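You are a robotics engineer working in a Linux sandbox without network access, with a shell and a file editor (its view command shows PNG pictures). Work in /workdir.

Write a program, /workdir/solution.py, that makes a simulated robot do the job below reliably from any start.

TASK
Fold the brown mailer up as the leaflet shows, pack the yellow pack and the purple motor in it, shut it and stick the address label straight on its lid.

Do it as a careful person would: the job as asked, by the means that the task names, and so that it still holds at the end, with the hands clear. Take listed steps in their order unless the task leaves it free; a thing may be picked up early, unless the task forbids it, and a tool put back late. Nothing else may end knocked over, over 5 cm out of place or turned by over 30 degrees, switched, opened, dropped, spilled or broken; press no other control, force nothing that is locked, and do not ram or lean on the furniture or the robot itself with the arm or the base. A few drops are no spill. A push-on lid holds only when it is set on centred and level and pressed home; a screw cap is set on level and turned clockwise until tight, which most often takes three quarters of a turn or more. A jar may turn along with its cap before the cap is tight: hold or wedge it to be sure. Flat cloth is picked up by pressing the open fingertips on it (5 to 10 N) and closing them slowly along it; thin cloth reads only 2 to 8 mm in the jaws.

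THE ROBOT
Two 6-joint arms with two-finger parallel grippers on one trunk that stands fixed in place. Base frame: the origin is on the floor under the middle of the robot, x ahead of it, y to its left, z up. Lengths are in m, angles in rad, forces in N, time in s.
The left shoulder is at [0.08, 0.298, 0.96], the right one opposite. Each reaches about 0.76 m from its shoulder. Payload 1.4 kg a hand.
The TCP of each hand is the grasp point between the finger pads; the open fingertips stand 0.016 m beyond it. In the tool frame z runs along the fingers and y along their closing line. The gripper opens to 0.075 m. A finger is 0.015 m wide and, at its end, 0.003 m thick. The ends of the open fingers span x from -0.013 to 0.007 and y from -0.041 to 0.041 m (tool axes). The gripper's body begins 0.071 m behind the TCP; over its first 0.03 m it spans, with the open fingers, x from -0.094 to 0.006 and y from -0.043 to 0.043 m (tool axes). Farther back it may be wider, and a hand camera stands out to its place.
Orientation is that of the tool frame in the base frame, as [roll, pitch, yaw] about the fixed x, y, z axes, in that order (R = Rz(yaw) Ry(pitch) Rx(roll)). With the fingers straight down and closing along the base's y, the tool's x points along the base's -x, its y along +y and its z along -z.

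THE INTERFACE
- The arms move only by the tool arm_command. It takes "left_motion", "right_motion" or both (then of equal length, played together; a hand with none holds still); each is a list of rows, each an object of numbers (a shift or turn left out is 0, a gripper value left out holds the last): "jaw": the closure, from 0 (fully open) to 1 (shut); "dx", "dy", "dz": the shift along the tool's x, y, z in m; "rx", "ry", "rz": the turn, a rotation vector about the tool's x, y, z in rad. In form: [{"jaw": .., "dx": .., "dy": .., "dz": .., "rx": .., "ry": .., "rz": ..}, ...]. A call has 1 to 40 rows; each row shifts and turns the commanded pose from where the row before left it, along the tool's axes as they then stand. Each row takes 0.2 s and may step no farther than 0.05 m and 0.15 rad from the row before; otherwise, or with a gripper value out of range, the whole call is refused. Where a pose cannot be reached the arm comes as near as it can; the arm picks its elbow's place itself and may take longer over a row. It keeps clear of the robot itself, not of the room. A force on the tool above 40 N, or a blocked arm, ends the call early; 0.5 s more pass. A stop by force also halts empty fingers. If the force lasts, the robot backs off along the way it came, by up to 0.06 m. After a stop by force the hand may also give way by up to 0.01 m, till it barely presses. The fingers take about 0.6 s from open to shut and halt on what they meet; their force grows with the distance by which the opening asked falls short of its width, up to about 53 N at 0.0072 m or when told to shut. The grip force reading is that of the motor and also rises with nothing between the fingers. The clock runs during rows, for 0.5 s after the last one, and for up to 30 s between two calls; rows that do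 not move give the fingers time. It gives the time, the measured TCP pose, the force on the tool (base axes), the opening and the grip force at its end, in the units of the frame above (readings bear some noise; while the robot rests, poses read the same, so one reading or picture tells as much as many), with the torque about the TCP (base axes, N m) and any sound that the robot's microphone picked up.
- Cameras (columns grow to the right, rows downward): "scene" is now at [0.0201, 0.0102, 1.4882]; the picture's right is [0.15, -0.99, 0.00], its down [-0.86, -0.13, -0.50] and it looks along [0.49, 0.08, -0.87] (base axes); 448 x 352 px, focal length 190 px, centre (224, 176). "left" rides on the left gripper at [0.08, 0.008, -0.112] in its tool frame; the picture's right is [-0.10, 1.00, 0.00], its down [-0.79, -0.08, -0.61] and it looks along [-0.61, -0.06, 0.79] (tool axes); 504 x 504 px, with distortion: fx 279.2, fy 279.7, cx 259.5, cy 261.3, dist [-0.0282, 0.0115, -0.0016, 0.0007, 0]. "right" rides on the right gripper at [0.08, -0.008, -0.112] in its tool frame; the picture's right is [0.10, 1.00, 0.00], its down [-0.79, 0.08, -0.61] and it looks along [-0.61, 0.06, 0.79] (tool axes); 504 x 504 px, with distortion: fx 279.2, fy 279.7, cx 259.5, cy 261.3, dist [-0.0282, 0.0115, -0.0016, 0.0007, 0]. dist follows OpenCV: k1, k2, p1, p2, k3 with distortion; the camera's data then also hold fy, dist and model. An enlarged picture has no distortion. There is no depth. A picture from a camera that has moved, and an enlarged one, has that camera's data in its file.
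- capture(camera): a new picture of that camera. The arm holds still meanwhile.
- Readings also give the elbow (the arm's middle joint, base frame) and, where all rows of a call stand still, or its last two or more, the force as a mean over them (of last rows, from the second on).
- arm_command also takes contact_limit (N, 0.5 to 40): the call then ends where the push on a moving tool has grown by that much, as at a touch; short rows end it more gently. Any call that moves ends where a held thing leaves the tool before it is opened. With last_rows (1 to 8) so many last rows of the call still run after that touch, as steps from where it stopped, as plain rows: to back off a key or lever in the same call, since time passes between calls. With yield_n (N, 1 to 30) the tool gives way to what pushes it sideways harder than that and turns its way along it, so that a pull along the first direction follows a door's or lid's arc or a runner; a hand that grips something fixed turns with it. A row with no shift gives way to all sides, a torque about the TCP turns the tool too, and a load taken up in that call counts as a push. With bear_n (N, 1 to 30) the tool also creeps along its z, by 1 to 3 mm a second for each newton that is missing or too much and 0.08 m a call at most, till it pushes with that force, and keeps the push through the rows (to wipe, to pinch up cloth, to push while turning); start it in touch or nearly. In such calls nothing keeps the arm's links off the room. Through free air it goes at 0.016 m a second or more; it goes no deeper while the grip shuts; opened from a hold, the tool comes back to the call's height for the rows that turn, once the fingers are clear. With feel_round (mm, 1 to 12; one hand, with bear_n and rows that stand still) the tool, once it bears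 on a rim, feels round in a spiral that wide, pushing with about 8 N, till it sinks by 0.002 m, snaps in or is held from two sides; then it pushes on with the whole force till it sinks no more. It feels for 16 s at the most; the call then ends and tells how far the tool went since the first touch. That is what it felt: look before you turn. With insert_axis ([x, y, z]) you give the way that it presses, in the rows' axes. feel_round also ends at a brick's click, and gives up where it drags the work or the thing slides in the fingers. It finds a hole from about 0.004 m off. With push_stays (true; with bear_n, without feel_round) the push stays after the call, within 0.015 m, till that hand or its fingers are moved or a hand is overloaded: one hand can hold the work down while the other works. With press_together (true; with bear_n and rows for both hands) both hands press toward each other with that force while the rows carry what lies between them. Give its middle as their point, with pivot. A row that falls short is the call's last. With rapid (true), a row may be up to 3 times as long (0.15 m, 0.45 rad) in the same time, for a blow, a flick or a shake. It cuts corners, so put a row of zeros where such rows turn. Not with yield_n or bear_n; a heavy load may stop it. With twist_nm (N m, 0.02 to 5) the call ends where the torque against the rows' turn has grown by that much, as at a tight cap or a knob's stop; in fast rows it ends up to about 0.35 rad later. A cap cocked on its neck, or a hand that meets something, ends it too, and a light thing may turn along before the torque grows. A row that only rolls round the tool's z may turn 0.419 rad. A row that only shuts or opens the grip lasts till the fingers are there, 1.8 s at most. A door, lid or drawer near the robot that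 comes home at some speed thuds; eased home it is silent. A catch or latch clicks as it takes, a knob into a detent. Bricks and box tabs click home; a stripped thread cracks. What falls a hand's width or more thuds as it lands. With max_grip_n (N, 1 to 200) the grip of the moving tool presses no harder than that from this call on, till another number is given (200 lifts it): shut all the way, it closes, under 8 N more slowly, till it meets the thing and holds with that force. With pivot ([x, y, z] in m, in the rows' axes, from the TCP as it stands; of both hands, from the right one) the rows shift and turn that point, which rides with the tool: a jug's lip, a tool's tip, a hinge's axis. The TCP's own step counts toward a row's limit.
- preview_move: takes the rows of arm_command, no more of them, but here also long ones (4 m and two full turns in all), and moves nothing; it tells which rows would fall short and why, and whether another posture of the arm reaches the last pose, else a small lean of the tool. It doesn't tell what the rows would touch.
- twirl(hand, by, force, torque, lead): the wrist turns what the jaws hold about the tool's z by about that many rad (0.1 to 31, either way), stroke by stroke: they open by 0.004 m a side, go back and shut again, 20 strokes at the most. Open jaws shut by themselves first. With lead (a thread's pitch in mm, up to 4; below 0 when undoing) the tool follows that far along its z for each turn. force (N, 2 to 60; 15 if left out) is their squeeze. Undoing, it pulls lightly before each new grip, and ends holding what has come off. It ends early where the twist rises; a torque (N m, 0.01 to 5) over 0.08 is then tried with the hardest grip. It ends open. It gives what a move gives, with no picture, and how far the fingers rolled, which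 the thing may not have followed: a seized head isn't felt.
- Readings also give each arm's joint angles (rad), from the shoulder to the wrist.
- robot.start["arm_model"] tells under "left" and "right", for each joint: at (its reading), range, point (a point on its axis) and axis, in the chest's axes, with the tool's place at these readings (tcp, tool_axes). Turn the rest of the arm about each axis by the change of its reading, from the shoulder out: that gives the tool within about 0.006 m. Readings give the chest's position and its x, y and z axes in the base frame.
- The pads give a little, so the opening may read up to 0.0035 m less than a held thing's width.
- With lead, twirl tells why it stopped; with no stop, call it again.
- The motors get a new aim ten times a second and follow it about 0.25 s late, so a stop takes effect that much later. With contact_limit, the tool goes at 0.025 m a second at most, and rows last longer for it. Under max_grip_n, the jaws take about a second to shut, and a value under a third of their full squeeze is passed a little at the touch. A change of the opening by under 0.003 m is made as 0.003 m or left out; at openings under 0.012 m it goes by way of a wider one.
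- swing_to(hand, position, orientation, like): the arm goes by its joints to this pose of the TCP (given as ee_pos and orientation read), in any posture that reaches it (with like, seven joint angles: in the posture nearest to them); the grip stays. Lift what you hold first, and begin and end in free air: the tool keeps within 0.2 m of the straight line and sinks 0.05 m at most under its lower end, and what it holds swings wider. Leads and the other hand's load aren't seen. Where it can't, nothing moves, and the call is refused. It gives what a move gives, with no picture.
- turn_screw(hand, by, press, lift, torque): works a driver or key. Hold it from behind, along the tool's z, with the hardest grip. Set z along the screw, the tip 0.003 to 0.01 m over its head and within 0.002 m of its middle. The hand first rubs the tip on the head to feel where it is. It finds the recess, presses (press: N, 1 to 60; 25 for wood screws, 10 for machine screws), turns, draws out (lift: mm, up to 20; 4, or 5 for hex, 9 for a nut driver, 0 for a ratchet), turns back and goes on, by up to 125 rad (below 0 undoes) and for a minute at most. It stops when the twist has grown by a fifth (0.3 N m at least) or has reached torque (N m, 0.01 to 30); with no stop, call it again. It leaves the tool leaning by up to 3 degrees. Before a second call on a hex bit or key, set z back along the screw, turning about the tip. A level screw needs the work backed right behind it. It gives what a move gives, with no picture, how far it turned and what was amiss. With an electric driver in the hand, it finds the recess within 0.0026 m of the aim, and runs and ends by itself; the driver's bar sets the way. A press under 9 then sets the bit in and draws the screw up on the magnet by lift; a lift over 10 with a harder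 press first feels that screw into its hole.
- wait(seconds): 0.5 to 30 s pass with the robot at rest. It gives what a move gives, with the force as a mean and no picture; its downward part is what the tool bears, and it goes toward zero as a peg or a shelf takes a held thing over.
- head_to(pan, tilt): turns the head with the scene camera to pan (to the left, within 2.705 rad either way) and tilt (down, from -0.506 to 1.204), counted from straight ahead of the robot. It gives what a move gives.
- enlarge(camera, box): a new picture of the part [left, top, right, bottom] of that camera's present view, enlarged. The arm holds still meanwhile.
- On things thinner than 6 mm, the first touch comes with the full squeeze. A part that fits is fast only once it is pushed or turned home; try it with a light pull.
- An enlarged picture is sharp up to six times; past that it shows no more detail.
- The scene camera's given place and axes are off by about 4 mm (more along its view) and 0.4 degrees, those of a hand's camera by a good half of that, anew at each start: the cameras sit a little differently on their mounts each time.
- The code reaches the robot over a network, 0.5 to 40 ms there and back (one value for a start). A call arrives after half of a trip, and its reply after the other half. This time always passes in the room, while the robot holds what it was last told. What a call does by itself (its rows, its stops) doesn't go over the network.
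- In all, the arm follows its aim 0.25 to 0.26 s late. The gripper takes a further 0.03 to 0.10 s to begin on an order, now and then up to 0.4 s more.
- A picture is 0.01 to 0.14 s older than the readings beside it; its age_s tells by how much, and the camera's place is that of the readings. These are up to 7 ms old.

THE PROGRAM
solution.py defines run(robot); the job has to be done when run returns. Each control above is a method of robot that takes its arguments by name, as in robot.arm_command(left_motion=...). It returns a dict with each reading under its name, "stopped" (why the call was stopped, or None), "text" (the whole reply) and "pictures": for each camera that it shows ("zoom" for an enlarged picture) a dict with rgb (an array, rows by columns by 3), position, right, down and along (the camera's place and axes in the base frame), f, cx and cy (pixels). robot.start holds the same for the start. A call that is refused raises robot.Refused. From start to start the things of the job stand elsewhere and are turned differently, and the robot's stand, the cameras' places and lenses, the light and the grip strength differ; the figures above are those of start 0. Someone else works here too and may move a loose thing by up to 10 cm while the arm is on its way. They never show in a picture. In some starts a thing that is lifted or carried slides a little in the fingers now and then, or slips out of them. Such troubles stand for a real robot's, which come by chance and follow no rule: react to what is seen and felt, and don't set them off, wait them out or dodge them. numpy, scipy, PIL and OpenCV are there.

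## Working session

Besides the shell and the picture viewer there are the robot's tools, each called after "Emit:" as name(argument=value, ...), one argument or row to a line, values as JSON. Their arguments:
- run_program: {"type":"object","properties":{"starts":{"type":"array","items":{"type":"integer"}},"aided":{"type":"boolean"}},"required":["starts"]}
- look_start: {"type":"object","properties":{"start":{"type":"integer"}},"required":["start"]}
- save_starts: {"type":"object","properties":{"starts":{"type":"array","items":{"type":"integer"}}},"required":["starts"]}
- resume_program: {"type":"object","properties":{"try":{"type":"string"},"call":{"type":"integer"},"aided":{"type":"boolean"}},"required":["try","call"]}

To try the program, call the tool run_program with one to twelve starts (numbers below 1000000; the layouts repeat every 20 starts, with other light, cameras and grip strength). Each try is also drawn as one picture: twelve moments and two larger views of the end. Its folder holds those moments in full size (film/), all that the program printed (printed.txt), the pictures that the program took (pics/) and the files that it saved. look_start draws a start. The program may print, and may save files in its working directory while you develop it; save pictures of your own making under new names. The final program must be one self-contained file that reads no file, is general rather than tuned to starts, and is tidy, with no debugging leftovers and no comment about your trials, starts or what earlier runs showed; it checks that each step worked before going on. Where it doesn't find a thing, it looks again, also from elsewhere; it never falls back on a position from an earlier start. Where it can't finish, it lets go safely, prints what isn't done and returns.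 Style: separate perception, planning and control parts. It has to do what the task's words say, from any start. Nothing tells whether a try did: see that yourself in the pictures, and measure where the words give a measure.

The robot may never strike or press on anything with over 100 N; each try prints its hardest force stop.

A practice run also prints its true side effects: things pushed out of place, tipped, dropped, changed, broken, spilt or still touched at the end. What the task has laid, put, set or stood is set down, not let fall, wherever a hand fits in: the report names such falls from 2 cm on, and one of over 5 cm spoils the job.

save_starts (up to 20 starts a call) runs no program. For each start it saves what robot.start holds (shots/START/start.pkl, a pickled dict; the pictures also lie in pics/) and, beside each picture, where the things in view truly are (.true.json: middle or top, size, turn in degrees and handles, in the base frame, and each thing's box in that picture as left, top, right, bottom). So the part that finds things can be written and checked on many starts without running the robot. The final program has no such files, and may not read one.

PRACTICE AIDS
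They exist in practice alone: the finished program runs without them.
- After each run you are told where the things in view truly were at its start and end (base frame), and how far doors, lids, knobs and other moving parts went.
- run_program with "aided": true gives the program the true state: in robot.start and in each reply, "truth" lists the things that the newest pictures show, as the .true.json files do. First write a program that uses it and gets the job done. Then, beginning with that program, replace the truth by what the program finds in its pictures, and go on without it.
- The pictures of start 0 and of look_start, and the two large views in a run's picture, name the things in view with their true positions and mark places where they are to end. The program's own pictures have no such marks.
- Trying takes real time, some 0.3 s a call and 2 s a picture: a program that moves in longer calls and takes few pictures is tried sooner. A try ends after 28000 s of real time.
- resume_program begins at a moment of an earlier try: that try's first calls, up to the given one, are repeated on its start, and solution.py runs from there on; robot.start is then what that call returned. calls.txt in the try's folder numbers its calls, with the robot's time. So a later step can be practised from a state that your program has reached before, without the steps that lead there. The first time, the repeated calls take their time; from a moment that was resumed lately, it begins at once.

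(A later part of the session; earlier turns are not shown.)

```bash
cd /workdir && cat src/f_ctrl.py src/g_moves.py
```

```text
# ======================================================================================
# Control: moving the hands
# ======================================================================================
class Trouble(Exception):
    """A step did not go as planned."""


class Hands:
    """Turns ways into the robot's rows, allowing for the arms' errors and softness."""

    def __init__(self, robot, arms):
        self.robot, self.arms, self.reading = robot, arms, robot.start
        self.commanded, self.way, self.bias, self.sounds = {}, {}, {}, []
        for hand in HANDS:
            self.take_as_it_stands(hand, Way(self.pose(hand), self.opening(hand)))

    def call(self, control, **arguments):
        reply = getattr(self.robot, control)(**arguments)
        if "left_ee_pos" in reply:
            self.reading = reply
        return reply

    def joints(self, hand):
        return np.array(self.reading[hand + "_joint angles"])[JOINTS]

    def opening(self, hand):
        return float(self.reading[hand + "_opening"])

    def pose(self, hand):
        arm, q, w = self.arms[hand], self.joints(hand), self.way.get(hand)
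        return arm.true_pose(q - JOINT_FLEX * arm.torques(q, w.force, w.point) if w else q)

    def limb(self, hand):
        return Limb(self.arms[hand], self.joints(hand)[None], self.opening(hand))

    def miss(self, hand):
        """From where the tool's working point should be to where it is."""
        w = self.way[hand]
        return apply(self.pose(hand), w.point) - apply(w.T, w.point)

    def take_as_it_stands(self, hand, way):
        turn = Rotation.from_euler("xyz", self.reading[hand + "_orientation"]).as_matrix()
        self.commanded[hand] = pose(self.reading[hand + "_ee_pos"], turn)
        self.way[hand], self.bias[hand] = way, np.zeros(3)

    def _row(self, hand, q, opening):
        step = inv(self.commanded[hand]) @ self.arms[hand].chain(q)[0]
        step = np.r_[step[:3, 3], rotvec(step[:3, :3])]
        step *= min(1, 0.049 / (np.linalg.norm(step[:3]) + 1e-9), 0.148 / (np.linalg.norm(step[3:]) + 1e-9))
        self.commanded[hand] = self.commanded[hand] @ twist(step)
        return dict(zip(("dx", "dy", "dz", "rx", "ry", "rz"), step.tolist()),
                    jaw=float(np.clip(1 - opening / FULL_OPENING, 0, 1)))

    def _play(self, aims, carrying=False, **options):
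        """Plays each hand's aims, which are joint angles and an opening. Card that slides between the fingers makes
        the robot stop as for a lost load; unless something is carried, the rest is played on."""
        count, done = max(map(len, aims.values())), 0
        for _ in range(count // 40 + 5):
            reply = self.call("arm_command", **options, **{
                hand + "_motion": [self._row(hand, *own[min(k, len(own) - 1)]) for k in range(done, min(done + 40, count))]
                for hand, own in aims.items()})
            self.sounds += re.findall(r"click|thud", reply["text"])
            stop = reply["stopped"] or "out of reach" in reply["text"] and "a pose is out of reach"
            if stop:
                for hand in aims:
                    self.take_as_it_stands(hand, self.way[hand])
                if carrying or "left the tool" not in stop:
                    break
                done, count = done + max(int(re.search(r"row (\d+)", reply["text"])[1]) - 1, 0), count + 1
            else:
                done += 40
                if done >= count:
                    return
        self.way.update({hand: Way(self.pose(hand), self.way[hand].opening) for hand in aims})
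        raise Trouble(stop)

    def follow(self, legs, **options):
        """Takes the hands through legs, each a way for every hand that moves and the length of a row."""
        aims, last = {hand: [] for ways, _ in legs for hand in ways}, dict(self.way)
        for ways, step in legs:
            count = max(self._rows_needed(last[hand], w, step) for hand, w in ways.items())
            for hand in aims:
                arm, a, b = self.arms[hand], last[hand], ways.get(hand, last[hand])
                for share in np.arange(1, count + 1) / count:
                    q = arm.joints_for(shifted(blend(a.T, b.T, share, b.point), self.bias[hand]))
                    q = q + (1 - share) * arm.lead(q, a.force, a.point) + share * arm.lead(q, b.force, b.point)
                    if arm.slack(q) < -0.05:
                        raise Trouble(f"the {hand} hand cannot reach")
                    aims[hand].append((q, a.opening + share * (b.opening - a.opening)))
                last[hand] = b
        self.way = last
        self._play(aims, **options)

    def go(self, hand, *ways, step=0.02, **options):
        self.follow([({hand: w}, step) for w in ways], **options)

    def wait(self, seconds):
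        self.call("wait", seconds=seconds)

    @staticmethod
    def _rows_needed(a, b, step):
        return int(np.ceil(max(0.5, np.linalg.norm(apply(a.T, b.point) - apply(b.T, b.point)) / step,
                               np.linalg.norm(a.T[:3, 3] - b.T[:3, 3]) / 0.035, np.linalg.norm(a.force - b.force) / 3,
                               np.linalg.norm(rotvec(a.T[:3, :3].T @ b.T[:3, :3])) / 0.12,
                               abs(a.opening - b.opening) / 0.02) - 1e-6))

    def settle(self, hand, within=0.001):
        """In free air: aims past the way by what the joints' friction leaves."""
        for _ in range(3):
            miss = self.miss(hand)
            if np.linalg.norm(miss) < within or np.linalg.norm(self.bias[hand]) > 0.008:
                return
            self.bias[hand] = self.bias[hand] - np.clip(miss, -0.004, 0.004)
            self.go(hand, self.way[hand])

    def _joint_path(self, hand, goal, scene, other, load):
        """Joint angles, a row apart, that take a hand to a way through free air."""
        arm = self.arms[hand]
        q, there = arm.solve(self.commanded[hand]), arm.joints_for(goal.T)
        vias = route(arm, scene, q, there, goal.opening, other, load) if arm.slack(there) > -0.04 else None
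        if vias is None:
            return None
        path = []
        for via in vias:
            T = arm.chain(np.linspace(q, via, 100))[0]
            steps = inv(T[:-1]) @ T[1:]
            rows = np.r_[0, np.cumsum(np.maximum(np.linalg.norm(steps[:, :3, 3], axis=1) / 0.047,
                                                 Rotation.from_matrix(steps[:, :3, :3]).magnitude() / 0.143))]
            shares = np.interp(np.linspace(0, rows[-1], int(rows[-1]) + 2), rows, np.linspace(0, 1, 100))[1:]
            path += [q + share * (via - q) for share in shares]
            q = via
        return np.array(path + [there])

    def travel(self, goals, scene, load=None):
        """Takes hands to their ways through free air: together where they keep apart, else one by one."""
        for order in (list(goals), list(goals)[::-1]):
            limbs, paths = {hand: self.limb(hand) for hand in HANDS}, {}
            for hand in order:
                paths[hand] = self._joint_path(hand, goals[hand], scene, limbs[other_than(hand)], load)
                if paths[hand] is None:
                    break
                limbs[hand] = Limb(self.arms[hand], paths[hand][-1:], goals[hand].opening)
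            else:
                break
        else:
            raise Trouble("no free route for the " + " and ".join(goals) + " hand")
        delay = 0
        while len(order) == 2 and delay < len(paths[order[0]]):
            time = np.arange(max(len(paths[order[0]]), len(paths[order[1]]) + delay))
            a, b = (Limb(self.arms[hand], paths[hand][np.clip(time - late, 0, len(paths[hand]) - 1)], FULL_OPENING)
                    for hand, late in zip(order, (0, delay)))
            room = a.room_to_limb(b)
            if room.min() >= min(0.03, room[0] - 0.002, room[-1] - 0.002):
                break
            delay += 3
        aims = {hand: [(self.arms[hand].solve(self.commanded[hand]), self.way[hand].opening)] * late
                + [(q, goals[hand].opening) for q in paths[hand]] for hand, late in zip(order, (0, delay))}
        for hand in goals:
            self.way[hand], self.bias[hand] = goals[hand], np.zeros(3)
        self._play(aims, carrying=load is not None)


# ======================================================================================
# Planning: the ways of the fingertips, in the frame of the mailer
# ======================================================================================
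TIP_HALF_WIDTH = 0.007
SET_SHARE = 0.56           # of the angle at which a crease is held for some seconds, it keeps this share
SHUT_FINGERS = np.array([p for s in np.arange(0, 0.081, 0.005) for p in finger_corners(0, s)]) - TIP
LID_AND_WINGS = both_halves([(0.126, 0.11), (0.126, 0.28)])
FRONT_AND_EARS = both_halves([(0.127, -0.1165), (0.127, -0.05)])


def tip_reach(R, direction, opening=0.0):
    """How far the fingertips stand out from their middle in a direction."""
    return TIP_HALF_WIDTH * np.abs(dot(R[..., 0], direction)) + (opening / 2 + FINGER_END) * np.abs(dot(R[..., 1], direction))


def pad(R, opening, direction):
    """The end of the pad that faces in this direction."""
    return vec(0, -np.sign(dot(R[..., 1], direction)) * opening / 2, TIP[2])


def straddling(box, u, v, heading, tilt, opening=0.06):
    """Both fingertips set on the flat card, apart, so that it can neither slide nor turn."""
    R = aim(heading, tilt, heading + 180)
    return way(box, vec(u, v, CARD / 2 + tip_reach(R, Z)), R, opening)


def scooping(box, hinge, outward, length, angle, R, opening, squeeze=0.0, lift=0.0, depth=0.0):
    """A pad against the free edge of a panel that has risen by this angle; it is carried by friction."""
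    along, normal = cos(angle) * outward + sin(angle) * Z, cos(angle) * Z - sin(angle) * outward
    point = pad(R, opening, -outward) - vec(0, 0, depth)
    height = tip_reach(R, Z) - CARD / 2
    return way(box, hinge + length * along + height[..., None] * Z, R, opening, point, lift * normal - squeeze * along)


def sweeping(frame, outline, u, v, R, push=0.0):
    """Shut fingers with the axes R (base frame) against the outer face of a panel that lies at this frame."""
    R = frame[:3, :3].T @ R
    P = vec(u, v, 0)[..., None, :] + SHUT_FINGERS @ np.swapaxes(R, -1, -2)
    off = (P[..., 2] - np.maximum(beyond(outline, P), 0)).max(-1) + CARD / 2
    return way(frame, vec(u, v, -off), R, force=vec(0, 0, push))


def with_one_finger(shut, opening, direction):
    """The way of shut fingers, made by the one of the open fingers that lies toward this direction."""
    point = pad(shut.T[..., :3, :3], opening, -direction)
    return Way(shut.T @ pose(TIP - point), opening, point, shut.force)


def pinching(frame, place, heading, flip, opening=0.0):
    """The jaws round a panel that lies at this frame, the fingers pointing along `heading` in its plane."""
    z = vec(cos(heading), sin(heading), 0)
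    y = (np.sign(flip) + 0 * heading)[..., None] * Z
    return way(frame, place, np.stack([np.cross(y, z), y, z], -1), opening)


def leaning(across, lean):
    """Tool axes with the jaws closing along u: the tips swung toward +u by `across`, and toward +v by `lean`."""
    return rot(vec(0, -rad(across), 0)) @ aim(90, lean, -90)


def between(first, last, share):
    return [a + share * (b - a) for a, b in zip(first, last)]
```

```bash
cd /workdir && cat src/h_job.py
```

```text
# ======================================================================================
# The job, step by step
# ======================================================================================
class Job:
    def plan(self, what, script_of, ranges_of, dislike=None, hands=HANDS):
        """The script for a piece of work, with the working hand and the values that leave the most room."""
        found = {hand: choose(self.arms, lambda **values: script_of(hand, **values), ranges_of(hand), dislike, self.attempt)
                 for hand in hands}
        hand = min(found, key=lambda hand: found[hand][2])
        values, self.room, self.cost = found[hand]
        self.best = hand, values
        if self.room < -0.002:
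            raise Trouble("no room to " + what)
        return script_of(hand, **values)

    def perform(self, script):
        self.hands.travel(script.stages[0].ways, self.scene)
        legs = []
        stages = [stage for stage in script.stages[1:] if stage.step]
        for stage in stages:
            legs.append((stage.ways, stage.step))
            if stage.pause is not None or stage is stages[-1]:
                self.hands.follow(legs, **({"max_grip_n": stage.grip} if stage.grip else {}))
                legs, self.scene = [], stage.scene
                if stage.pause:
                    self.hands.wait(stage.pause)
                self.note(script.stages.index(stage))
                if stage.check:
                    stage.check()

    def home_bearing(self, hand):
        """The direction from the mailer to an arm's foot, in the mailer's frame."""
        u, v, _ = apply(inv(self.scene.box), self.arms[hand].base)
        return np.degrees(np.arctan2(v, u))

    def stance(self, hand, prefix="", tilt=(0, 48)):
        """Ranges of heading, tilt and roll that suit an arm."""
        home = self.home_bearing(hand)
        return {prefix + "heading": (home + 50, home + 310), prefix + "tilt": tilt, prefix + "roll": (home - 125, home + 125)}

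    def pin(self, hand, tilt=(-35, 48)):
        """Ranges of heading and tilt for the hand that holds the card down while this one works."""
        home = self.home_bearing(other_than(hand))
        return {"hold_heading": (home + 55, home + 305), "hold_tilt": tilt}

    def resting(self, hand):
        y = np.clip(self.scene.box[1, 3] + self.arms[hand].side * 0.33, -0.48, 0.52)
        return Way(pose([0.3, y, self.scene.floor + 0.19], DOWN), 0.02)

    def clear_view(self):
        away = [hand for hand in HANDS if np.linalg.norm(self.hands.pose(hand)[:3, 3] - self.resting(hand).T[:3, 3]) > 0.04]
        if away:
            self.hands.travel({hand: self.resting(hand) for hand in away}, self.scene)

    def caught(self, hand, direction):
        """A check that a finger has not run on in the direction in which it pushes."""
        def check():
            if self.hands.miss(hand) @ direction > 0.014:
                raise Trouble("the edge slipped off the finger")
        return check

    def arrived(self, hand, within, otherwise):
        def check():
            if np.linalg.norm(self.hands.miss(hand)) > within:
                raise Trouble(otherwise)
        return check

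    def gripped(self, hand, what):
        def check():
            if self.hands.opening(hand) < 0.0012:
                raise Trouble(f"the jaws missed the {what}")
        return check

    # ---- front and back wall ---------------------------------------------------------
    def raise_front(self, scooped=36, top=82):
        """Pins the back wall, scoops the front edge up and takes it in the jaws; then bends the back crease and the
        front one far enough for a finger to get under the walls."""
        scene = self.scene.laid_flat()
        box, forward, start = scene.box, scene.box[:3, 1], max(scene.angles["back"], 0)
        tipped = lambda angle, **angles: scene.but(box @ turn_about(BACK_CREASE, -X * rad(angle)), back=angle, **angles)
        low, rest = 10, 38

        def script_of(hand, scoop_u, scoop_flip, u, flip, slant, skew, hold_u, hold_v, hold_heading, hold_tilt):
            def scoop(angle, load=1.0):
                return scooping(box, BACK_CREASE + vec(scoop_u, 0, 0), -Y, 0.168, angle, aim(90, 6, 90 + 90 * np.sign(scoop_flip)),
                                0.024, load * 5.5, load * min(angle / 8, 1.4))

            def fold(tip, angle, force=(0, 0, 0)):
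                then = tipped(tip, front=angle)
                return pinching(then.panel("front"), place, 90 + skew, flip).pushing(then.box[:3, :3] @ force), None, then

            place = vec(u, -0.094, 0)
            grip = pinching(tipped(low).box @ turn_about(place, vec(-rad(slant), 0, 0)), place, 90 + skew, flip, 0.05)
            hold = straddling(box, hold_u, hold_v + 0.032 * abs(cos(hold_heading)), hold_heading, hold_tilt)
            before = scoop(0, 0).moved(-0.009 * forward)
            s = Script(hand, tipped(start), ["front", "front_earL", "front_earR"])
            s.via(before.moved(0.025 * Z), hold.moved(0.025 * Z))
            s.via(before.moved(0.002 * Z), hold.moved(0.003 * Z), step=0.012)
            s.via(before.pushing(-3 * Z), hold.pushing(-16 * Z), pause=0)
            s.via(scoop(0, 0).pushing(forward - 5 * Z), step=0.004)
            s.via(scoop(0).pushing(5.5 * forward - 6 * Z), hold.pushing(-16 * Z - 2 * forward), pause=0)
            s.add(scoop(0))
            for angle in (1, 4, 10, 20):
                s.via(scoop(angle), step=0.009)
            s.add(scoop(scooped), None, tipped(scooped), step=0.009, pause=0, check=self.caught(hand, forward))
            s.via(scoop(22, 0.5), hold.pushing(-16 * Z), step=0.03)
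            s.via(scoop(low, 0.1), None, tipped(low), step=0.03)
            s.via(scoop(low, 0).moved(-0.008 * forward))
            s.add(grip.backed(0.03), step=0.03)
            s.add(grip, pause=0)
            s.via(fold(14, 42)[0].opened(0.018), step=0.01)
            s.add(*fold(14, 42), pause=0.5)
            s.via(*fold(35, 28, 2.4 * Z), step=0.03)
            s.via(*fold(55, 20, 2.4 * Z), step=0.03)
            s.add(*fold(top, 16, 2.4 * Z), step=0.03, pause=6)
            s.via(*fold(55, 22), step=0.03)
            s.via(None, hold)
            s.via(None, hold.backed(0.04), step=0.03)
            s.add(None, hold.moved(0.1 * Z + 0.12 * self.arms[other_than(hand)].side * Y), step=0.035, pause=0)
            s.via(*fold(40, 35), step=0.03)
            s.via(*fold(20, 50), step=0.03)
            for angle in (70, 92):
                then = scene.but(back=rest, front=angle)
                s.add(pinching(then.panel("front"), place, 90 + skew, flip).pushing(-3 * Z), None, then, step=0.03)
            s.stages[-1].pause = 2
            done = pinching(scene.but(front=70).panel("front"), place, 90 + skew, flip)
            s.via(done)
            s.via(done.opened(0.05))
            s.via(done.opened(0.05).backed(0.05), None, scene.but(back=rest, front=48), step=0.03)
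            return s

        self.perform(self.plan("raise the front wall", script_of, lambda hand: dict(
            scoop_u=(-0.07, 0.07), scoop_flip=(-1, 1), u=(-0.062, 0.062), flip=(-1, 1), slant=(25, 48), skew=(-45, 45),
            hold_u=(-0.06, 0.06), hold_v=(0.078, 0.108), **self.pin(hand)),
            lambda scoop_u, u, hold_u, skew, **_: 0.05 * abs(scoop_u - hold_u) + 0.01 * (abs(u) < 0.028)
            + 0.01 * (abs(scoop_u) < 0.022) + 3e-5 * abs(skew)))

    def press_flat(self, script, work, hold, force):
        """Stages that set the holding fingers on the card, which may stand tipped, and press it down."""
        ends = apply(hold.T, [(0, y * hold.opening / 2, TIP[2]) for y in (-1, 1)])
        rise = apply(self.scene.box @ inv(script.scene.box), ends) - ends
        rise = np.where(rise[..., 0, 2:] > rise[..., 1, 2:], rise[..., 0, :], rise[..., 1, :])
        script.add(work, hold.moved(rise + 0.03 * Z), self.scene)
        script.via(None, hold.moved(rise + 0.004 * Z), step=0.015)
        script.via(None, hold.moved(0.002 * Z), step=0.012)
        script.via(None, hold.pushing(-force * Z), self.scene.laid_flat(), pause=0)

    def sweep(self, script, name, at, angles, away, dwell, or_else=lambda angle: None):
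        """Stages in which shut fingers bend a crease through these angles, hold it there and let it spring back."""
        scene, start, top = script.scene, angles[0], angles[-1]
        end = SET_SHARE * top
        script.add(at(start))
        for k, angle in enumerate(angles[1:], 1):
            script.add(at(angle, np.clip((angle - start) / 30, 0, 1)), None, scene.but(**{name: angle}),
                       pause=dwell if angle == top else None)
            if or_else(angle):
                script.or_else(**or_else(angle))
        for angle in np.linspace(top, end - 8, 5)[1:]:
            script.via(at(angle), step=0.03)
        script.add(at(end - 8).backed(away), None, scene.but(**{name: end}), step=0.03)

    def crease_front(self, top=144):
        """Bends the front wall right over, so that it springs back to upright."""
        scene = self.scene.laid_flat()
        angles = np.linspace(scene.angles["front"] - 4, top, 7)

        def script_of(hand, u, heading, tilt, roll, follow, hold_u, hold_v, hold_heading, hold_tilt):
            def at(angle, load=0.0):
                R = scene.box[:3, :3] @ rot(-X * rad(follow * (angle - top))[..., None]) @ aim(heading, tilt, roll)
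                return sweeping(scene.but(front=angle).panel("front"), FRONT_AND_EARS, -side * u, -0.103, R,
                                load * np.interp(angle, [125, top], [3.8, 7]))
            side, s = self.arms[hand].side, Script(hand, scene, ["front"])
            hold = straddling(scene.box, side * hold_u, hold_v - 0.022 * abs(cos(hold_heading)), hold_heading, hold_tilt, 0.04)
            self.press_flat(s, at(angles[0]).backed(0.04), hold, 20)
            self.sweep(s, "front", at, angles, 0.04, 12)
            s.via(None, hold)
            s.via(None, hold.moved(0.05 * Z))
            return s

        self.perform(self.plan("fold the front wall", script_of, lambda hand: dict(
            u=(0.022, 0.065), follow=(0, 0.4), hold_u=(-0.02, 0.07), hold_v=(0.03, 0.043), **self.stance(hand, tilt=(10, 55)),
            **self.pin(hand)),
            lambda u, hold_u, heading, tilt, **_: 0.15 * (u + hold_u) + 3e-4 * np.maximum(30 - tilt * sin(heading), 0)))

    def crease_back(self, top=143):
        """Bends the back wall right over by the lid, so that it springs back to upright."""
        scene = self.scene.laid_flat()
        angles = np.r_[np.linspace(scene.angles["back"] - 4, 95, 4), 110, 122, 133, top]

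        def script_of(hand, first_u, last_u, first_v, last_v, follow, heading, tilt, roll, hold_u, hold_heading, hold_tilt):
            def at(angle, load=0.0):
                R = scene.box[:3, :3] @ rot(X * rad(follow * (angle - top))[..., None]) @ aim(heading, tilt, roll)
                u, v = between((first_u, first_v), (last_u, last_v), np.interp(angle, [angles[0], 100], [0, 1]))
                return sweeping(scene.but(back=angle).panel("lid"), LID_AND_WINGS, -side * u, v, R, load * 0.24 / (v - 0.0515))
            side, s = self.arms[hand].side, Script(hand, scene, ["lid", "back", "wingL", "wingR"])
            hold = straddling(scene.box, side * hold_u, 0, hold_heading, hold_tilt, 0.072)
            self.press_flat(s, at(angles[0]).backed(0.07), hold, 22)
            self.sweep(s, "back", at, angles, 0.07, 12)
            s.via(None, hold)
            s.via(None, hold.moved(0.05 * Z))
            return s

        self.perform(self.plan("fold the back wall", script_of, lambda hand: dict(
            first_u=(0.05, 0.095), last_u=(0, 0.062), first_v=(0.165, 0.19), last_v=(0.16, 0.2), follow=(0, 0.5), hold_u=(0.14, 0.195),
            **self.stance(hand, tilt=(30, 70)), **self.pin(hand, (-48, 48))),
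            lambda first_u, last_u, last_v, hold_u, **_:
            0.15 * first_u + 0.02 * (last_u + hold_u) / (last_v - 0.05)))

    # ---- ears and side walls ---------------------------------------------------------
    def hold_front(self, script, work, hold_u, hold_skew, hold_flip, upright=88):
        """Stages that take the front wall in the jaws, set it upright and press it on the board; gives the last ones."""
        scene = script.scene
        place = vec(self.arms[script.hand].side * hold_u, -0.094, 0)
        grip, hold = (pinching(scene.but(front=angle).panel("front"), place, 90 + hold_skew, hold_flip)
                      for angle in (scene.angles["front"], upright))
        script.touched = {**script.touched, other_than(script.hand): ["front"]}
        script.add(work, grip.opened(0.03).backed(0.045))
        script.add(None, grip.opened(0.03), pause=0)
        script.via(None, grip, pause=0.5, check=self.gripped(other_than(script.hand), "front wall"))
        script.via(None, hold.pushing(-12 * Z), scene.but(front=upright), pause=0)
        return hold, grip, grip.opened(0.03), grip.opened(0.03).backed(0.05)

    HOLD_FRONT = dict(hold_u=(0.028, 0.055), hold_skew=(-50, 50), hold_flip=(-1, 1))

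    def fold_ear(self, wall, tag, top=154):
        """Pushes an ear in until it nearly lies on its wall, so that it springs back to square."""
        scene, name = self.scene.laid_flat(), wall + "_ear" + tag
        side, end = 1 if tag == "R" else -1, 1 if wall == "back" else -1
        angles = np.linspace(scene.angles[name] - 10, top, 7)
        leant = scene.angles["back"]

        def script_of(hand, v, heading, tilt, roll, last_heading, last_tilt, last_roll, turn_at, **hold):
            def at(angle, load=0.0):
                stance = between((heading, tilt, roll), (last_heading, last_tilt, last_roll), np.clip(0.5 + (angle - turn_at) / 130, 0, 1))
                then = scene.but(front=88, back=np.interp(angle, [70, 120], [leant, 62]), **{name: angle})
                height = v + (0.066 - v) * np.interp(angle, [0, 70], [0, 1])
                return sweeping(then.panel(name), OUTLINES[name], side * 0.114, end * height, scene.box[:3, :3] @ aim(*stance), load * 2.3)
            s = Script(hand, scene, [name])
            release = self.hold_front(s, at(angles[0]).backed(0.06), **hold)
            self.sweep(s, name, at, angles, 0.07, 2, lambda angle: wall == "back" and {"back": 74 if angle < 110 else 62})
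            for w in release:
                s.via(None, w)
            return s

        self.perform(self.plan("fold the " + name, script_of, lambda hand: dict(
            **self.HOLD_FRONT, **self.stance(hand, tilt=(0, 56)), **self.stance(hand, "last_"), turn_at=(50, 100), v=(0.066, 0.085)),
            lambda v, heading, roll, last_heading, last_roll, tilt, last_tilt, **_:
            0.05 * v + 1e-5 * (abs(heading - last_heading) + abs(roll - last_roll) + tilt + last_tilt), [HANDS[side > 0]]))

    def stand_back_wall(self):
        """Folding the back ears leaves their wall leaning: a push on a wing from behind sets it up again."""
        scene = self.scene.laid_flat()
        start = scene.angles["back"] - 9

        def script_of(hand, u, heading, tilt, roll, **hold):
            side = -self.arms[hand].side
            wing = "wing" + "LR"[int(side > 0)]
            at = lambda angle, push=0.0: sweeping(scene.but(back=angle).panel(wing), OUTLINES[wing], side * u, 0.172,
                                                  scene.box[:3, :3] @ aim(heading, tilt, roll), push)
            s = Script(hand, scene, [wing])
            release = self.hold_front(s, at(start).backed(0.05), **hold)
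            s.add(at(start))
            s.add(at(97, 0.8), None, s.scene.but(back=97), step=0.012, pause=1)
            s.via(at(85), step=0.008)
            s.add(at(74), None, s.scene.but(back=80), step=0.004)
            s.add(at(74).backed(0.05))
            for w in release:
                s.via(None, w)
            return s

        self.perform(self.plan("set the back wall up", script_of, lambda hand: dict(
            **self.HOLD_FRONT, u=(0.1, 0.115), **self.stance(hand, tilt=(20, 70))), lambda u, **_: 0.1 * u))

    def roll_side(self, tag):
        """Tips the mailer to get a finger under a side flap, stands the flap against the ears and rolls it over them:
        one finger bends the inner wall down while the other backs the outer wall, until the tab clicks home."""
        scene, side = self.scene.laid_flat(), 1 if tag == "R" else -1
        box, inward = scene.box, -side * scene.box[:3, 0]
        names, far = [part + tag for part in ("outer", "top", "inner")], "LR"[tag == "L"]
        rest, kink = scene.angles[names[0]], scene.angles[names[1]] + scene.angles[names[2]]
        first = max(rest, 24)
        flat, by_ear = rest + kink / 2 < first, not self.latched(far)
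        tipping = box @ pose(0.016 * Z) @ turn_about(-side * 0.083 * X, -side * Y * rad(8)) @ inv(box)

        def script_of(hand, v, lean, first_lean, first_across, across, ear_lean, **hold):
            def bent(outer, over):
                return s.scene.but(box, **dict(zip(names, (outer, min(0.7 * over, 90), max(0.3 * over, over - 90)))))

            def pushed(outer, over, load=1.0):
                tilt, leant = between((first_across, first_lean), (across, lean), np.interp(outer + over - kink, [62, 102], [0, 1]))
                shut = sweeping(bent(outer, over).panel(names[2]), OUTLINES[names[2]], side * 0.199, v,
                                box[:3, :3] @ leaning(-side * tilt, leant), load * np.interp(over, [kink, kink + 50], [1.2, 2.8]))
                return with_one_finger(shut, np.interp(outer + over - kink, [36, 67], [0.012, 0.07]), inward)

            def straddled(over, gap, tilt, lever):
                tip = apply(panel_pose(names[2], bent(90, over).angles), vec(side * (0.155 + lever), 0, -CARD / 2))
                opening = (0.0845 + gap - side * tip[0]) / cos(tilt)
                R = leaning(-side * tilt, lean)
                return way(box, vec(tip[0], v, tip[2]), R, opening, pad(R, opening, side * X), -(2 + sin(over)) * Z)

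            def on_ear(back):
                ear = scene.but(back=back, **{"back_ear" + far: 90}).panel("back_ear" + far)
                T = pinching(ear, vec(-side * 0.101, 0.084, 0), side * ear_lean - 90, -side).T
                return Way(T, 0, apply(inv(T), apply(box, BACK_CREASE - side * 0.08 * X)))

            s = Script(hand, scene, names + ["front_ear" + tag, "back_ear" + tag], ["back_ear" + far, "back"])
            under = pushed(first - 0.1 * kink, kink - 5 - 0.1 * kink, 0)
            outside = under.moved(-0.04 * inward)
            if by_ear:
                grip, held = on_ear(scene.angles["back"]), on_ear(80)
                s.add(outside.moved(0.02 * Z), grip.opened(0.035).backed(0.05))
                s.add(None, grip.opened(0.035), pause=0)
                s.via(None, grip, pause=0.5, check=self.gripped(other_than(hand), "ear"))
                s.add(None, held.pushing(-3 * Z), scene.but(back=80, **{"back_ear" + far: 90}), step=0.008)
            else:
                release = self.hold_front(s, outside.moved(0.02 * Z), **hold)
                held = release[0]
            if flat:
                s.via(None, held)
                s.add(outside, Way(tipping @ held.T), s.scene.but(tipping @ box))
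                s.add(under)
                s.add(pushed(first, kink + 10), held.pushing(-2 * Z), bent(first, kink + 10), step=0.008, pause=0)
            else:
                s.add(under)
            s.via(None, held.pushing(-12 * Z), pause=0)
            for outer in np.linspace(first, 91, 5)[1:]:
                s.add(pushed(outer, kink + 12), None, bent(outer, kink + 12))
            if by_ear:
                s.add(None, on_ear(87).pushing(-12 * Z), s.scene.but(back=87))
            for over in (45, 70, 88):
                if over > kink + 12:
                    s.add(pushed(90, over), None, bent(90, over), step=0.012)
            for over, gap, tilt, lever in ((112, 0.004, 18, 0.04), (130, 0.004, 10, 0.046), (150, 0.003, 3, 0.052)):
                s.add(straddled(over, gap, tilt, lever), None, bent(90, over), step=0.008)
            s.stages[-1].pause, s.stages[-1].check = 0, self.arrived(hand, 0.02, "the fingers did not get round the side wall")
            home = straddled(180, 0.003, -2, 0.047)
            if by_ear:
                s.via(home.opened(0.0105), step=0.004, pause=1)
                s.via(straddled(155, 0.002, 3, 0.052), pause=0)
                s.via(None, on_ear(87), pause=0)
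                s.via(None, on_ear(87).opened(0.02), pause=0)
                s.add(None, on_ear(87).opened(0.02).backed(0.03).moved(0.05 * Z - 0.03 * -inward))
                s.scene = s.scene.but(back=84)
                release = self.hold_front(s, None, **hold)
            s.add(home.opened(0.0105), None, bent(90, 180), step=0.004, pause=1)
            s.via(home.opened(0.026).pushing(0 * Z), pause=0)
            s.add(home.opened(0.026).backed(0.07))
            for w in release:
                s.via(None, w)
            return s

        self.perform(self.plan("roll the side wall", script_of, lambda hand: dict(
            v=(-0.025, 0.005), lean=(0, 45), first_lean=(0, 35), first_across=(45, 58), across=(25, 40), ear_lean=(32, 50), **self.HOLD_FRONT),
            lambda v, lean, **_: 0.1 * abs(v) + 1e-4 * lean, [HANDS[side > 0]]))

    def latched(self, tag):
        return sum(self.scene.angles[part + tag] for part in ("outer", "top", "inner")) > 255

    # ---- moving the mailer -----------------------------------------------------------
    def carry(self, goal):
        """Takes the mailer by its front wall to a pose on the board."""
        scene = self.scene
        path = lambda share, lift: scene.but(shifted(blend(scene.box, goal, share), lift * Z))
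        lift = next((lift for lift in (0.025, 0.06) if min(path(share, lift - 0.02).gap() for share in np.linspace(0, 1, 9)) > 0.012), 0.115)
        droop = 0 if self.latched("L") or self.latched("R") else 10

        def script_of(hand, u, skew, flip):
            def holding(then, front):
                return pinching(then.but(front=front).panel("front"), vec(u, -0.094, 0), 90 + skew, flip)
            front = scene.angles["front"]
            grip, end = holding(scene, front), holding(path(1, 0), front)
            s = Script(hand, scene, ["front"])
            s.add(grip.opened(0.03).backed(0.045), self.resting(other_than(hand)))
            s.add(grip.opened(0.03), pause=0)
            s.via(grip, pause=0.5)
            for share in np.linspace(0, 1, 4):
                s.add(holding(path(share, lift), front - droop), None, path(share, lift), step=0.025)
            s.add(end, None, path(1, 0), pause=0)
            s.via(end.opened(0.03))
            s.add(end.opened(0.03).backed(0.05))
            return s

        self.perform(self.plan("move the mailer", script_of, lambda hand: dict(u=(-0.06, 0.06), skew=(-50, 50), flip=(-1, 1)),
                               lambda u, skew, **_: 0.01 * (abs(u) < 0.028) + 0.02 * abs(u) + 2e-5 * abs(skew)))
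```

```bash
cd /workdir && cat dev.py dry.py solution.py mont.py /tmp/t.py
```

```text
import pickle,time,os,glob,json
for f in sorted(glob.glob('/workdir/src/[a-z]_*.py')): exec(compile(open(f).read(),f,'exec'))
np.set_printoptions(precision=4,suppress=True,linewidth=200)
deg=np.degrees
def cached_arms(n):
    st=pickle.load(open(f'/workdir/shots/{n}/start.pkl','rb')); A={h:Arm(st,h) for h in HANDS}
    if os.path.exists(f'/workdir/cal{n}.pkl'):
        cal=pickle.load(open(f'/workdir/cal{n}.pkl','rb'))
        for h in HANDS: A[h].set_errors(cal[h])
    return st,A
def from_truth(truth,S=None):
    S=Scene(np.eye(4),{},{},0.7505) if S is None else S.but()
    for t in truth or []:
        nm=t['name']
        if nm=='brown mailer': S.box=pose([t['centre'][0],t['centre'][1],0.7505],rot(Z*rad(t['yaw']))); S.tilt=t['tilt']; S.z=t['centre'][2]; S.box=pose(t['centre'],S.box[:3,:3]@rot(-X*rad(t['tilt']))) if t['tilt']>3 else S.box
        elif nm in('yellow pack','purple motor'): S.blocks[nm.split()[1]]=(pose(t['centre'],rot(Z*rad(t['yaw']))),np.array(t['size']))
        elif nm=='address label' and 'feeder' not in S.blocks: S.blocks['feeder']=(pose([t['centre'][0]+0.031,t['centre'][1],0.787]),np.array([0.142,0.12,0.076]))
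        elif 'now' in t and nm.startswith('brown mailer'):
            w=nm.split()[2:]; sd={'left':'L','right':'R'}.get(w[0],''); n=' '.join(w[1:] if sd else w)
            S.angles[{'front wall':'front','back wall':'back','tuck flap':'tuck','outer wall':'outer','wall top':'top','inner wall':'inner','lid wing':'wing'}.get(n,n).replace(' ','_')+sd]=t['now']
    T={t['name'][13:]:t for t in truth or [] if 'pivot' in t and t['name'].startswith('brown mailer')}; B=inv(S.box)
    def axis_angle(part):
        for sd,sg in (('left',1),('right',-1)):
            if sd+' '+part in T: a=sg*B[:3,:3]@T[sd+' '+part]['axis']; return a
    a=axis_angle('back ear')
    if 'back wall' not in T and a is not None: S.angles['back']=deg(np.arctan2(a[2],a[1]))
    a=axis_angle('front ear')
    if 'front wall' not in T and a is not None: S.angles['front']=deg(np.arctan2(-a[2],a[1]))
    a=axis_angle('lid wing')
    if 'lid' not in T and a is not None: S.angles['lid']=(deg(np.arctan2(a[2],a[1]))-S.angles['back']+90)%360-90
    for sd,sg in (('left',-1),('right',1)):
        tag=sd[0].upper()
        if sd+' outer wall' not in T and sd+' wall top' in T: p=apply(B,T[sd+' wall top']['pivot']); S.angles['outer'+tag]=deg(np.arctan2(p[2],sg*p[0]-0.083))
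    S.seen=set(T)
    return S
def start_scene(n):
    S=None
    for f in glob.glob(f'/workdir/shots/{n}/pics/*.true.json'):
        d=json.load(open(f)); S=from_truth(d if isinstance(d,list) else d.get('things',d),S)
    return S
def fmt(d): return ' '.join('%s=%.3g'%kv for kv in d.items())
class Bot(Hands):
    def __init__(s,robot,n):
        st,A=cached_arms(n); s.cam=st['pictures']['scene']; s.n=0; s.id=n; s.S=start_scene(n); s.keep={}
        Hands.__init__(s,robot,A)
        if robot.start['t']>0:
            f=sorted(glob.glob('/workdir/runs/*/mark_%d_%.2f.pkl'%(n,robot.start['t'])))[-1]; s.commanded,s.bias,s.keep,w,s.n,s.reading,S=pickle.load(open(f,'rb')); s.way={h:Way(*w[h]) for h in w}; s.S=Scene(*S)
    def call(s,c,**a):
        r=Hands.call(s,c,**a); s.n+=1; s.last=r; s.S=from_truth(r.get('truth'),s.S)
        odd=[l for l in r['text'].split('\n') if l and not l.startswith(('t:','left_','right_','chest','head','truth','left joints allow','right joints allow'))]
        if odd and c=='arm_command': print('TEXT',str(odd)[:250])
        return r
    def mark(s,tag=''):
        print('MARK',tag,s.n,'t=%.0f'%s.reading['t']); pickle.dump((s.commanded,s.bias,s.keep,{h:(w.T,w.opening,w.point,w.force) for h,w in s.way.items()},s.n,{k:v for k,v in s.reading.items() if k!='pictures'},(s.S.box,s.S.angles,s.S.blocks,s.S.floor)),open('mark_%d_%.2f.pkl'%(s.id,s.reading['t']),'wb'))
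    def sh(s,h):
        R=rot(Z*yaw_of(s.S.box)); return '%s err%s F%s'%(h[0],np.round(1000*s.miss(h)@R).astype(int).tolist(),np.round(s.reading[h+'_wrist_force']@R).astype(int).tolist())
    def st(s,tag='',only=None,hands=()):
        if 'DRY' in os.environ: return
        A=s.S.angles; B=s.S.box
        print(tag,' '.join('%s=%.0f'%(k.replace('front_ear','fe').replace('back_ear','be'),A[k]) for k in sorted(A) if (any(o==k or (o[-1]=='*' and o[:-1] in k) for o in only.split()) if only else abs(A[k])>1.5)),'| %.0f %.0f %.1f t%s'%(B[0,3]*1000,B[1,3]*1000,deg(yaw_of(B)),getattr(s.S,'tilt','')),*[s.sh(h) for h in hands])
    def zoom(s,P=None,half=0.25):
        P=s.S.box[:3,3]+[0.03,0,0.03] if P is None else P
        p=s.cam; d=np.array(P)-p['position']; z=d@p['along']
        u,v=p['cx']+p['f']*d@p['right']/z,p['cy']+p['f']*d@p['down']/z; w=p['f']*half/z
        p=s.call('enlarge',camera='scene',box=[int(u-w),int(v-w*.785),int(u+w),int(v+w*.785)])['pictures']['zoom']
        pickle.dump((p,{h:s.joints(h) for h in HANDS},{h:s.opening(h) for h in HANDS},s.last.get('truth')),open('z_%03d.pkl'%s.n,'wb'))
        return p
    def cap(s,c):
        p=s.call('capture',camera=c)['pictures'][c]
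        pickle.dump((p,{h:s.joints(h) for h in HANDS},{h:s.opening(h) for h in HANDS},s.last.get('truth')),open('c_%03d_%s.pkl'%(s.n,c),'wb'))
        return p
class DevJob(Job):
    def __init__(s,robot,n):
        b=Bot(robot,n); s.b=b; s.hands=b; s.arms=b.arms; s.scene=b.S; s.attempt=0
    def look(s,*a,**k):
        s.clear_view(); s.b.zoom()
        if 'DRY' not in os.environ: s.scene=s.b.S
        s.b.st('look t=%.0f'%s.b.reading['t']); return s.scene
    def note(s,tag,only=None): s.b.st('%s o%.0f/%.0f'%(tag,1e3*s.b.opening('left'),1e3*s.b.opening('right')),only or s.watch,HANDS)
    watch=None
    def plan(s,*a,**k):
        t=time.time()
        try: r=Job.plan(s,*a,**k)
        except Trouble:
            print('NO PLAN',a[0],s.best[0],fmt(s.best[1]),s.room); s.why(a[1],*s.best); raise
        print('plan',a[0],s.best[0],fmt(s.best[1]),'room %.0f cost %.0f %.1fs'%(1000*s.room,1000*s.cost,time.time()-t)); s.why(a[1],*s.best)
        if s.slow:
            for st in r.stages:
                if st.weighed and st.step and st.pause is None: st.pause=0
        return r
    slow=False
    def attempt_step(s,f,*a,tries=3,**k):
        for n in range(tries):
            try: f(*a,**k); return s.look()
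            except Trouble as e:
                print('TROUBLE',e); s.attempt+=1; s.back_off(); s.look()
        raise Trouble('gave up')
    def back_off(s):
        H=s.hands; W={h:Way(H.pose(h),H.opening(h)+0.025 if H.opening(h)>0.0015 else 0) for h in HANDS}
        H.follow([(W,0.02)]); H.follow([({h:w.backed(0.04) for h,w in W.items() if w.T[2,3]<0.9},0.02)] if any(w.T[2,3]<0.9 for w in W.values()) else [(W,0.02)])
    def why(s,stages_of,hand,values):
        if 'WHY' not in os.environ: return
        for k,st in enumerate(stages_of(hand,**{k:np.array([v]) for k,v in values.items()}).stages):
            if not st.weighed: continue
            o=[];L={}
            for h,w in st.ways.items():
                a=s.arms[h]; q=np.broadcast_to(a.solve(inv(a.foot)@w.T)-a.offset,(1,6)); qc=q+a.lead(q,w.force,w.point); l=Limb(a,q,w.opening); L[h]=(l,Limb(a,qc,w.opening,False))
                pan={n:l.room_to_points(apply(st.scene.panel(n),P))[0]+0.012*(n in st.touched[h]) for n,P in PANEL_POINTS.items() if apply(st.scene.panel(n),P)[:,2].max()>0.755}
                pan.update({n:l.room_to_points(block_points(*b))[0] for n,b in st.scene.blocks.items() if n not in st.touched[h]}); n=min(pan,key=pan.get)
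                o.append('%s sl%.2f/%.2f all%.0f fl%.0f tr%.0f %s%.0f'%(h[0],a.slack(q)[0],a.slack(qc)[0],1e3*st.scene.room(l,st.touched[h])[0],1e3*l.room_to_floor(0.7505)[0],1e3*min(x.room_to_trunk()[0] for x in L[h]),n,1e3*pan[n])+(' q%s'%qc[0].round(1) if min(a.slack(q)[0],a.slack(qc)[0])<0.2 else ''))
            print('   ',k,' | '.join(o),*(['arms %.0f/%.0f'%tuple(1e3*x.room_to_limb(y)[0] for x,y in zip(*L.values()))] if len(L)==2 else []))
if 'DRY' in os.environ: Bot.miss=lambda s,h: np.zeros(3); Job.gripped=lambda *a: None
"""kinematic dry run of solution.py: python3 dry.py START [run_dir call_mark_file]"""
import sys,os
exec(open('/workdir/dev.py').read())
class Mock:
    class Refused(Exception): pass
    def __init__(s,n,mark=None):
        s.start=pickle.load(open(f'/workdir/shots/{n}/start.pkl','rb')); s.A={h:Arm(s.start,h) for h in HANDS}
        if mark: m=pickle.load(open(mark,'rb')); s.start=dict(m[5],pictures=s.start['pictures']); s.T=dict(m[0])
        else: s.T={h:pose(s.start[h+'_ee_pos'],Rotation.from_euler('xyz',s.start[h+'_orientation']).as_matrix()) for h in HANDS}
        s.r={k:v for k,v in s.start.items() if k not in('truth','pictures')}; s.r.update(text='',stopped=None)
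    def arm_command(s,left_motion=None,right_motion=None,**o):
        ms={h:m for h,m in (('left',left_motion),('right',right_motion)) if m}; s.r=dict(s.r)
        n=len(next(iter(ms.values()))); assert 1<=n<=40 and all(len(m)==n for m in ms.values())
        for k in range(n):
            for h,m in ms.items():
                x=np.array([m[k].get(c,0) for c in ('dx','dy','dz','rx','ry','rz')],float); s.T[h]=s.T[h]@twist(x)
                if 'jaw' in m[k]: s.r[h+'_opening']=0.075*(1-m[k]['jaw'])
            L={h:Limb(s.A[h],s.A[h].solve(s.T[h])[None],s.r[h+'_opening']) for h in HANDS}
            g=min(L['left'].room_to_limb(L['right'])[0],*[l.room_to_trunk()[0] for l in L.values()])
            if g<0: print('GUARD? %.0f mm at t=%.1f'%(g*1000,s.r['t']))
        for h in ms:
            s.r[h+'_ee_pos']=s.T[h][:3,3].tolist(); s.r[h+'_orientation']=Rotation.from_matrix(s.T[h][:3,:3]).as_euler('xyz').tolist(); s.r[h+'_joint angles']=np.insert(s.A[h].solve(s.T[h]),2,0).tolist()
        s.r['t']+=0.2*n+0.5; return s.r
    def preview_move(s,**k): return dict(text="")
    def wait(s,seconds): return s.r
    def enlarge(s,**k): return dict(s.r,pictures={'zoom':s.start['pictures']['scene']})
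    def capture(s,camera): return dict(s.r,pictures={camera:s.start['pictures'][camera]})
import runpy
m=Mock(int(sys.argv[1]),os.path.abspath(sys.argv[2]) if len(sys.argv)>2 else None); os.makedirs('/tmp/dry',exist_ok=True); os.chdir('/tmp/dry'); os.environ['DRY']='1'
runpy.run_path('/workdir/solution.py')['run'](m); print('dry ok t=%.0f'%m.r['t'])
exec(open('/workdir/dev.py').read())
def run(robot):
    j=DevJob(robot,3)
    j.slow=True; j.watch='back front front_earL back_earL outerL topL innerL'
    j.attempt_step(j.roll_side,'L',tries=1); j.b.mark(); print(j.b.sounds)
    j.b.zoom(half=0.12)
import sys,glob,os
from PIL import Image,ImageDraw
def last(): return sorted(glob.glob('runs/*'))[-1]
def mont(fs,cols=3,w=640,out='v/a.png'):
    ims=[Image.open(f) for f in fs]
    h=int(w*max(i.size[1]/i.size[0] for i in ims))
    W=Image.new('RGB',(w*min(cols,len(fs)),h*((len(fs)+cols-1)//cols)))
    for j,(f,im) in enumerate(zip(fs,ims)):
        im=im.convert('RGB').resize((w,int(w*im.size[1]/im.size[0])),Image.LANCZOS)
        ImageDraw.Draw(im).text((3,3),os.path.basename(f),fill=(255,0,0))
        W.paste(im,((j%cols)*w,(j//cols)*h))
    W.save(out)
if __name__=='__main__':
    pat=sys.argv[1]; 
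    fs=[]
    for p in pat.split(','):
        fs+=sorted(glob.glob(p if p.startswith(('runs','v/','shots')) else last()+'/'+p))
    cols=int(sys.argv[2]) if len(sys.argv)>2 else 3; w=int(sys.argv[3]) if len(sys.argv)>3 else 560
    if len(sys.argv)>4: fs=eval('fs[%s]'%sys.argv[4])
    print(len(fs)); mont(fs,cols,w)
exec(open('/workdir/dev.py').read())
os.environ['WHY']='1'
class P(DevJob):
    def __init__(s,n,S):
        s.arms=cached_arms(n)[1]; s.scene=S; s.attempt=0
    def perform(s,script): s.scene=script.stages[-1].scene
S=start_scene(3); 
def at(x,y,yaw,**a): return S.but(pose([x,y,0.7505],rot(Z*rad(yaw))),**a)
ears=dict(front_earL=88,front_earR=88,back_earL=85,back_earR=85)
```

```bash
cd /workdir; ls runs | tail -12; ls runs/055_start3 runs/055_start3/pics; cat runs/055_start3/printed.txt | cut -c1-220 | tail -50; ls v
```

```text
046_start3
047_start3
048_start3
049_start3
050_start3
051_start3
052_start3
053_start3
054_start3
055_start3
056_start3
057_start3
runs/055_start3:
calls.txt
film
film.png
mark_3_329.10.pkl
pics
printed.txt
solution.py
z_124.pkl
z_125.pkl
z_133.pkl
z_136.pkl

runs/055_start3/pics:
128_zoom.json
128_zoom.png
157_zoom.json
157_zoom.png
158_zoom.json
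158_zoom.png
167_zoom.json
167_zoom.png
171_zoom.json
171_zoom.png
plan roll the side wall left v=-0.000409 lean=19.2 first_lean=9.77 first_across=55.9 across=25.8 hold_u=0.0486 hold_skew=31.1 hold_flip=-1 room 11 cost 4 7.3s
1 o12/30 back=77 beL=83 front=81 feL=91 innerL=-0 outerL=0 topL=0 | 384 23 -90.0 t0 l err[1, 2, 2] F[1, -1, 0] r err[-1, 0, 1] F[2, -1, 0]
2 o12/3 back=77 beL=83 front=81 feL=91 innerL=-0 outerL=0 topL=0 | 384 23 -90.0 t0 l err[1, 2, 2] F[1, -1, 0] r err[0, -1, 0] F[0, 0, 0]
3 o12/3 back=77 beL=83 front=88 feL=91 innerL=-0 outerL=0 topL=0 | 384 23 -90.0 t0 l err[1, 2, 2] F[1, 0, 0] r err[-1, 0, 0] F[1, -2, 12]
5 o12/3 back=77 beL=83 front=83 feL=91 innerL=-0 outerL=0 topL=0 | 382 22 -90.0 t9 l err[1, 1, 2] F[0, 0, 1] r err[1, -1, -4] F[-1, 1, -1]
6 o12/3 back=77 beL=83 front=83 feL=91 innerL=1 outerL=2 topL=1 | 382 22 -90.0 t9 l err[-1, 1, -1] F[-2, 0, -1] r err[1, -2, -5] F[0, 0, 0]
7 o12/3 back=76 beL=83 front=88 feL=91 innerL=7 outerL=21 topL=8 | 382 23 -90.0 t0 l err[2, -1, 3] F[-2, 1, -2] r err[0, -2, 1] F[2, -1, 4]
8 o12/3 back=76 beL=83 front=88 feL=91 innerL=8 outerL=21 topL=8 | 382 23 -90.0 t0 l err[2, -1, 2] F[-1, 0, 0] r err[-1, -2, 1] F[0, -1, 16]
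9 o44/3 back=76 beL=83 front=88 feL=91 innerL=7 outerL=40 topL=8 | 382 23 -90.0 t0 l err[1, 0, 2] F[0, -1, -1] r err[-1, -2, 1] F[1, 0, 16]
10 o70/3 back=76 beL=83 front=88 feL=91 innerL=7 outerL=58 topL=8 | 382 23 -90.0 t0 l err[2, 0, 3] F[-2, 1, 0] r err[-1, -2, 1] F[1, 0, 16]
11 o70/3 back=76 beL=84 front=88 feL=91 innerL=7 outerL=74 topL=7 | 382 23 -90.0 t0 l err[1, 0, 1] F[-1, -2, 0] r err[-1, -1, 1] F[0, 0, 17]
12 o70/3 back=76 beL=90 front=88 feL=91 innerL=7 outerL=90 topL=8 | 382 23 -90.0 t0 l err[2, 0, 1] F[0, 0, 0] r err[-1, -1, 1] F[0, 0, 16]
13 o70/3 back=76 beL=90 front=88 feL=91 innerL=14 outerL=90 topL=29 | 382 23 -90.0 t0 l err[-1, 0, 0] F[-2, 0, 2] r err[-1, -1, 1] F[0, 0, 16]
14 o71/3 back=76 beL=91 front=88 feL=91 innerL=23 outerL=90 topL=45 | 382 23 -90.0 t0 l err[-1, -1, 0] F[0, 0, 2] r err[-1, -1, 1] F[0, 0, 16]
15 o71/3 back=76 beL=92 front=88 feL=91 innerL=35 outerL=90 topL=54 | 382 23 -90.0 t0 l err[-3, -1, -1] F[-1, 0, 1] r err[-1, -1, 1] F[0, 0, 16]
16 o53/3 back=76 beL=93 front=88 feL=91 innerL=49 outerL=88 topL=69 | 382 22 -90.0 t0 l err[-1, 0, 1] F[-1, -1, 3] r err[-1, -1, 1] F[0, 0, 15]
17 o50/3 back=76 beL=89 front=88 feL=91 innerL=64 outerL=88 topL=70 | 382 22 -90.0 t0 l err[0, -1, 0] F[-1, -1, 2] r err[-1, -1, 1] F[0, 0, 17]
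18 o39/3 back=76 beL=89 front=88 feL=91 innerL=82 outerL=88 topL=68 | 382 22 -90.0 t0 l err[3, 0, 1] F[-2, -2, 2] r err[-1, -1, 1] F[0, 0, 15]
TEXT ['stopped in row 4 (left hand): the held thing left the tool; the commanded pose is now the measured one']
19 o12/3 back=77 beL=90 front=88 feL=90 innerL=122 outerL=90 topL=55 | 383 22 -91.0 t0 l err[4, 1, 2] F[-2, 0, 0] r err[0, -1, 1] F[2, -1, 17]
20 o26/3 back=77 beL=90 front=88 feL=90 innerL=117 outerL=90 topL=49 | 383 22 -91.0 t0 l err[7, 1, 2] F[0, -1, 0] r err[0, -1, 1] F[-1, -1, 15]
21 o26/3 back=77 beL=84 front=88 feL=90 innerL=71 outerL=60 topL=37 | 383 22 -91.0 t0 l err[-1, -3, -5] F[-1, -1, -1] r err[0, -1, 1] F[1, -1, 17]
24 o26/30 back=77 beL=83 front=81 feL=90 innerL=72 outerL=59 topL=38 | 383 22 -90.0 t0 l err[-1, -3, -5] F[0, -2, 0] r err[-1, -1, -2] F[-2, 1, -2]
look t=329 back=77 beL=83 beR=81 front=81 feL=90 feR=93 innerL=68 outerL=51 topL=37 wingL=-14 wingR=6 | 383 22 -90.0 t0
MARK  124 t=329
[]
plan move the mailer right u=0.028 skew=0.00521 flip=-0.189 room 19 cost 1 5.3s
1 o20/30 back=77 beL=83 front=81 feL=90 innerL=68 outerL=51 topL=37 | 383 22 -90.0 t0 l err[-1, 0, -2] F[0, 0, 0] r err[1, -4, 0] F[1, -2, 0]
2 o20/2 back=76 beL=83 front=82 feL=90 innerL=68 outerL=51 topL=37 | 382 23 -90.0 t0 l err[-1, 0, -2] F[0, 1, 0] r err[1, -1, 0] F[-1, -1, 1]
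7 o20/2 back=74 beL=83 front=82 feL=90 innerL=68 outerL=51 topL=37 | 394 100 -90.0 t0 l err[0, 1, -2] F[0, 0, 0] r err[2, -5, 0] F[2, -3, 0]
9 o20/30 back=74 beL=83 front=81 feL=90 innerL=68 outerL=51 topL=37 | 394 100 -90.0 t0 l err[0, 1, -2] F[0, 0, 0] r err[4, -2, -7] F[4, -2, 0]
look t=349 back=74 beL=83 beR=81 front=81 feL=90 feR=93 innerL=68 outerL=51 topL=36 wingL=-14 wingR=6 | 394 100 -90.0 t0
NO PLAN roll the side wall right v=-0.00145 lean=4.26 first_lean=28.3 first_across=51.4 across=37.3 hold_lean=32.7 hold_tilt=-0.64 -0.01190863735973835
TROUBLE no room to roll the side wall
look t=358 back=74 beL=83 beR=81 front=81 feL=90 feR=93 innerL=68 outerL=51 topL=36 wingL=-14 wingR=6 | 394 100 -90.0 t0
Traceback (most recent call last):
  File "solution.py", line 9, in run
    j.attempt_step(j.roll_side,'R',not j.latched('L'),tries=1); j.b.mark(); print(j.b.sounds)
    ~~~~~~~~~~~~~~^^^^^^^^^^^^^^^^^^^^^^^^^^^^^^^^^^^^^^^^^^^^
  File "<string>", line 97, in attempt_step
<run_path>.Trouble: gave up
a.png
b.png
m0.png
m1.png
```

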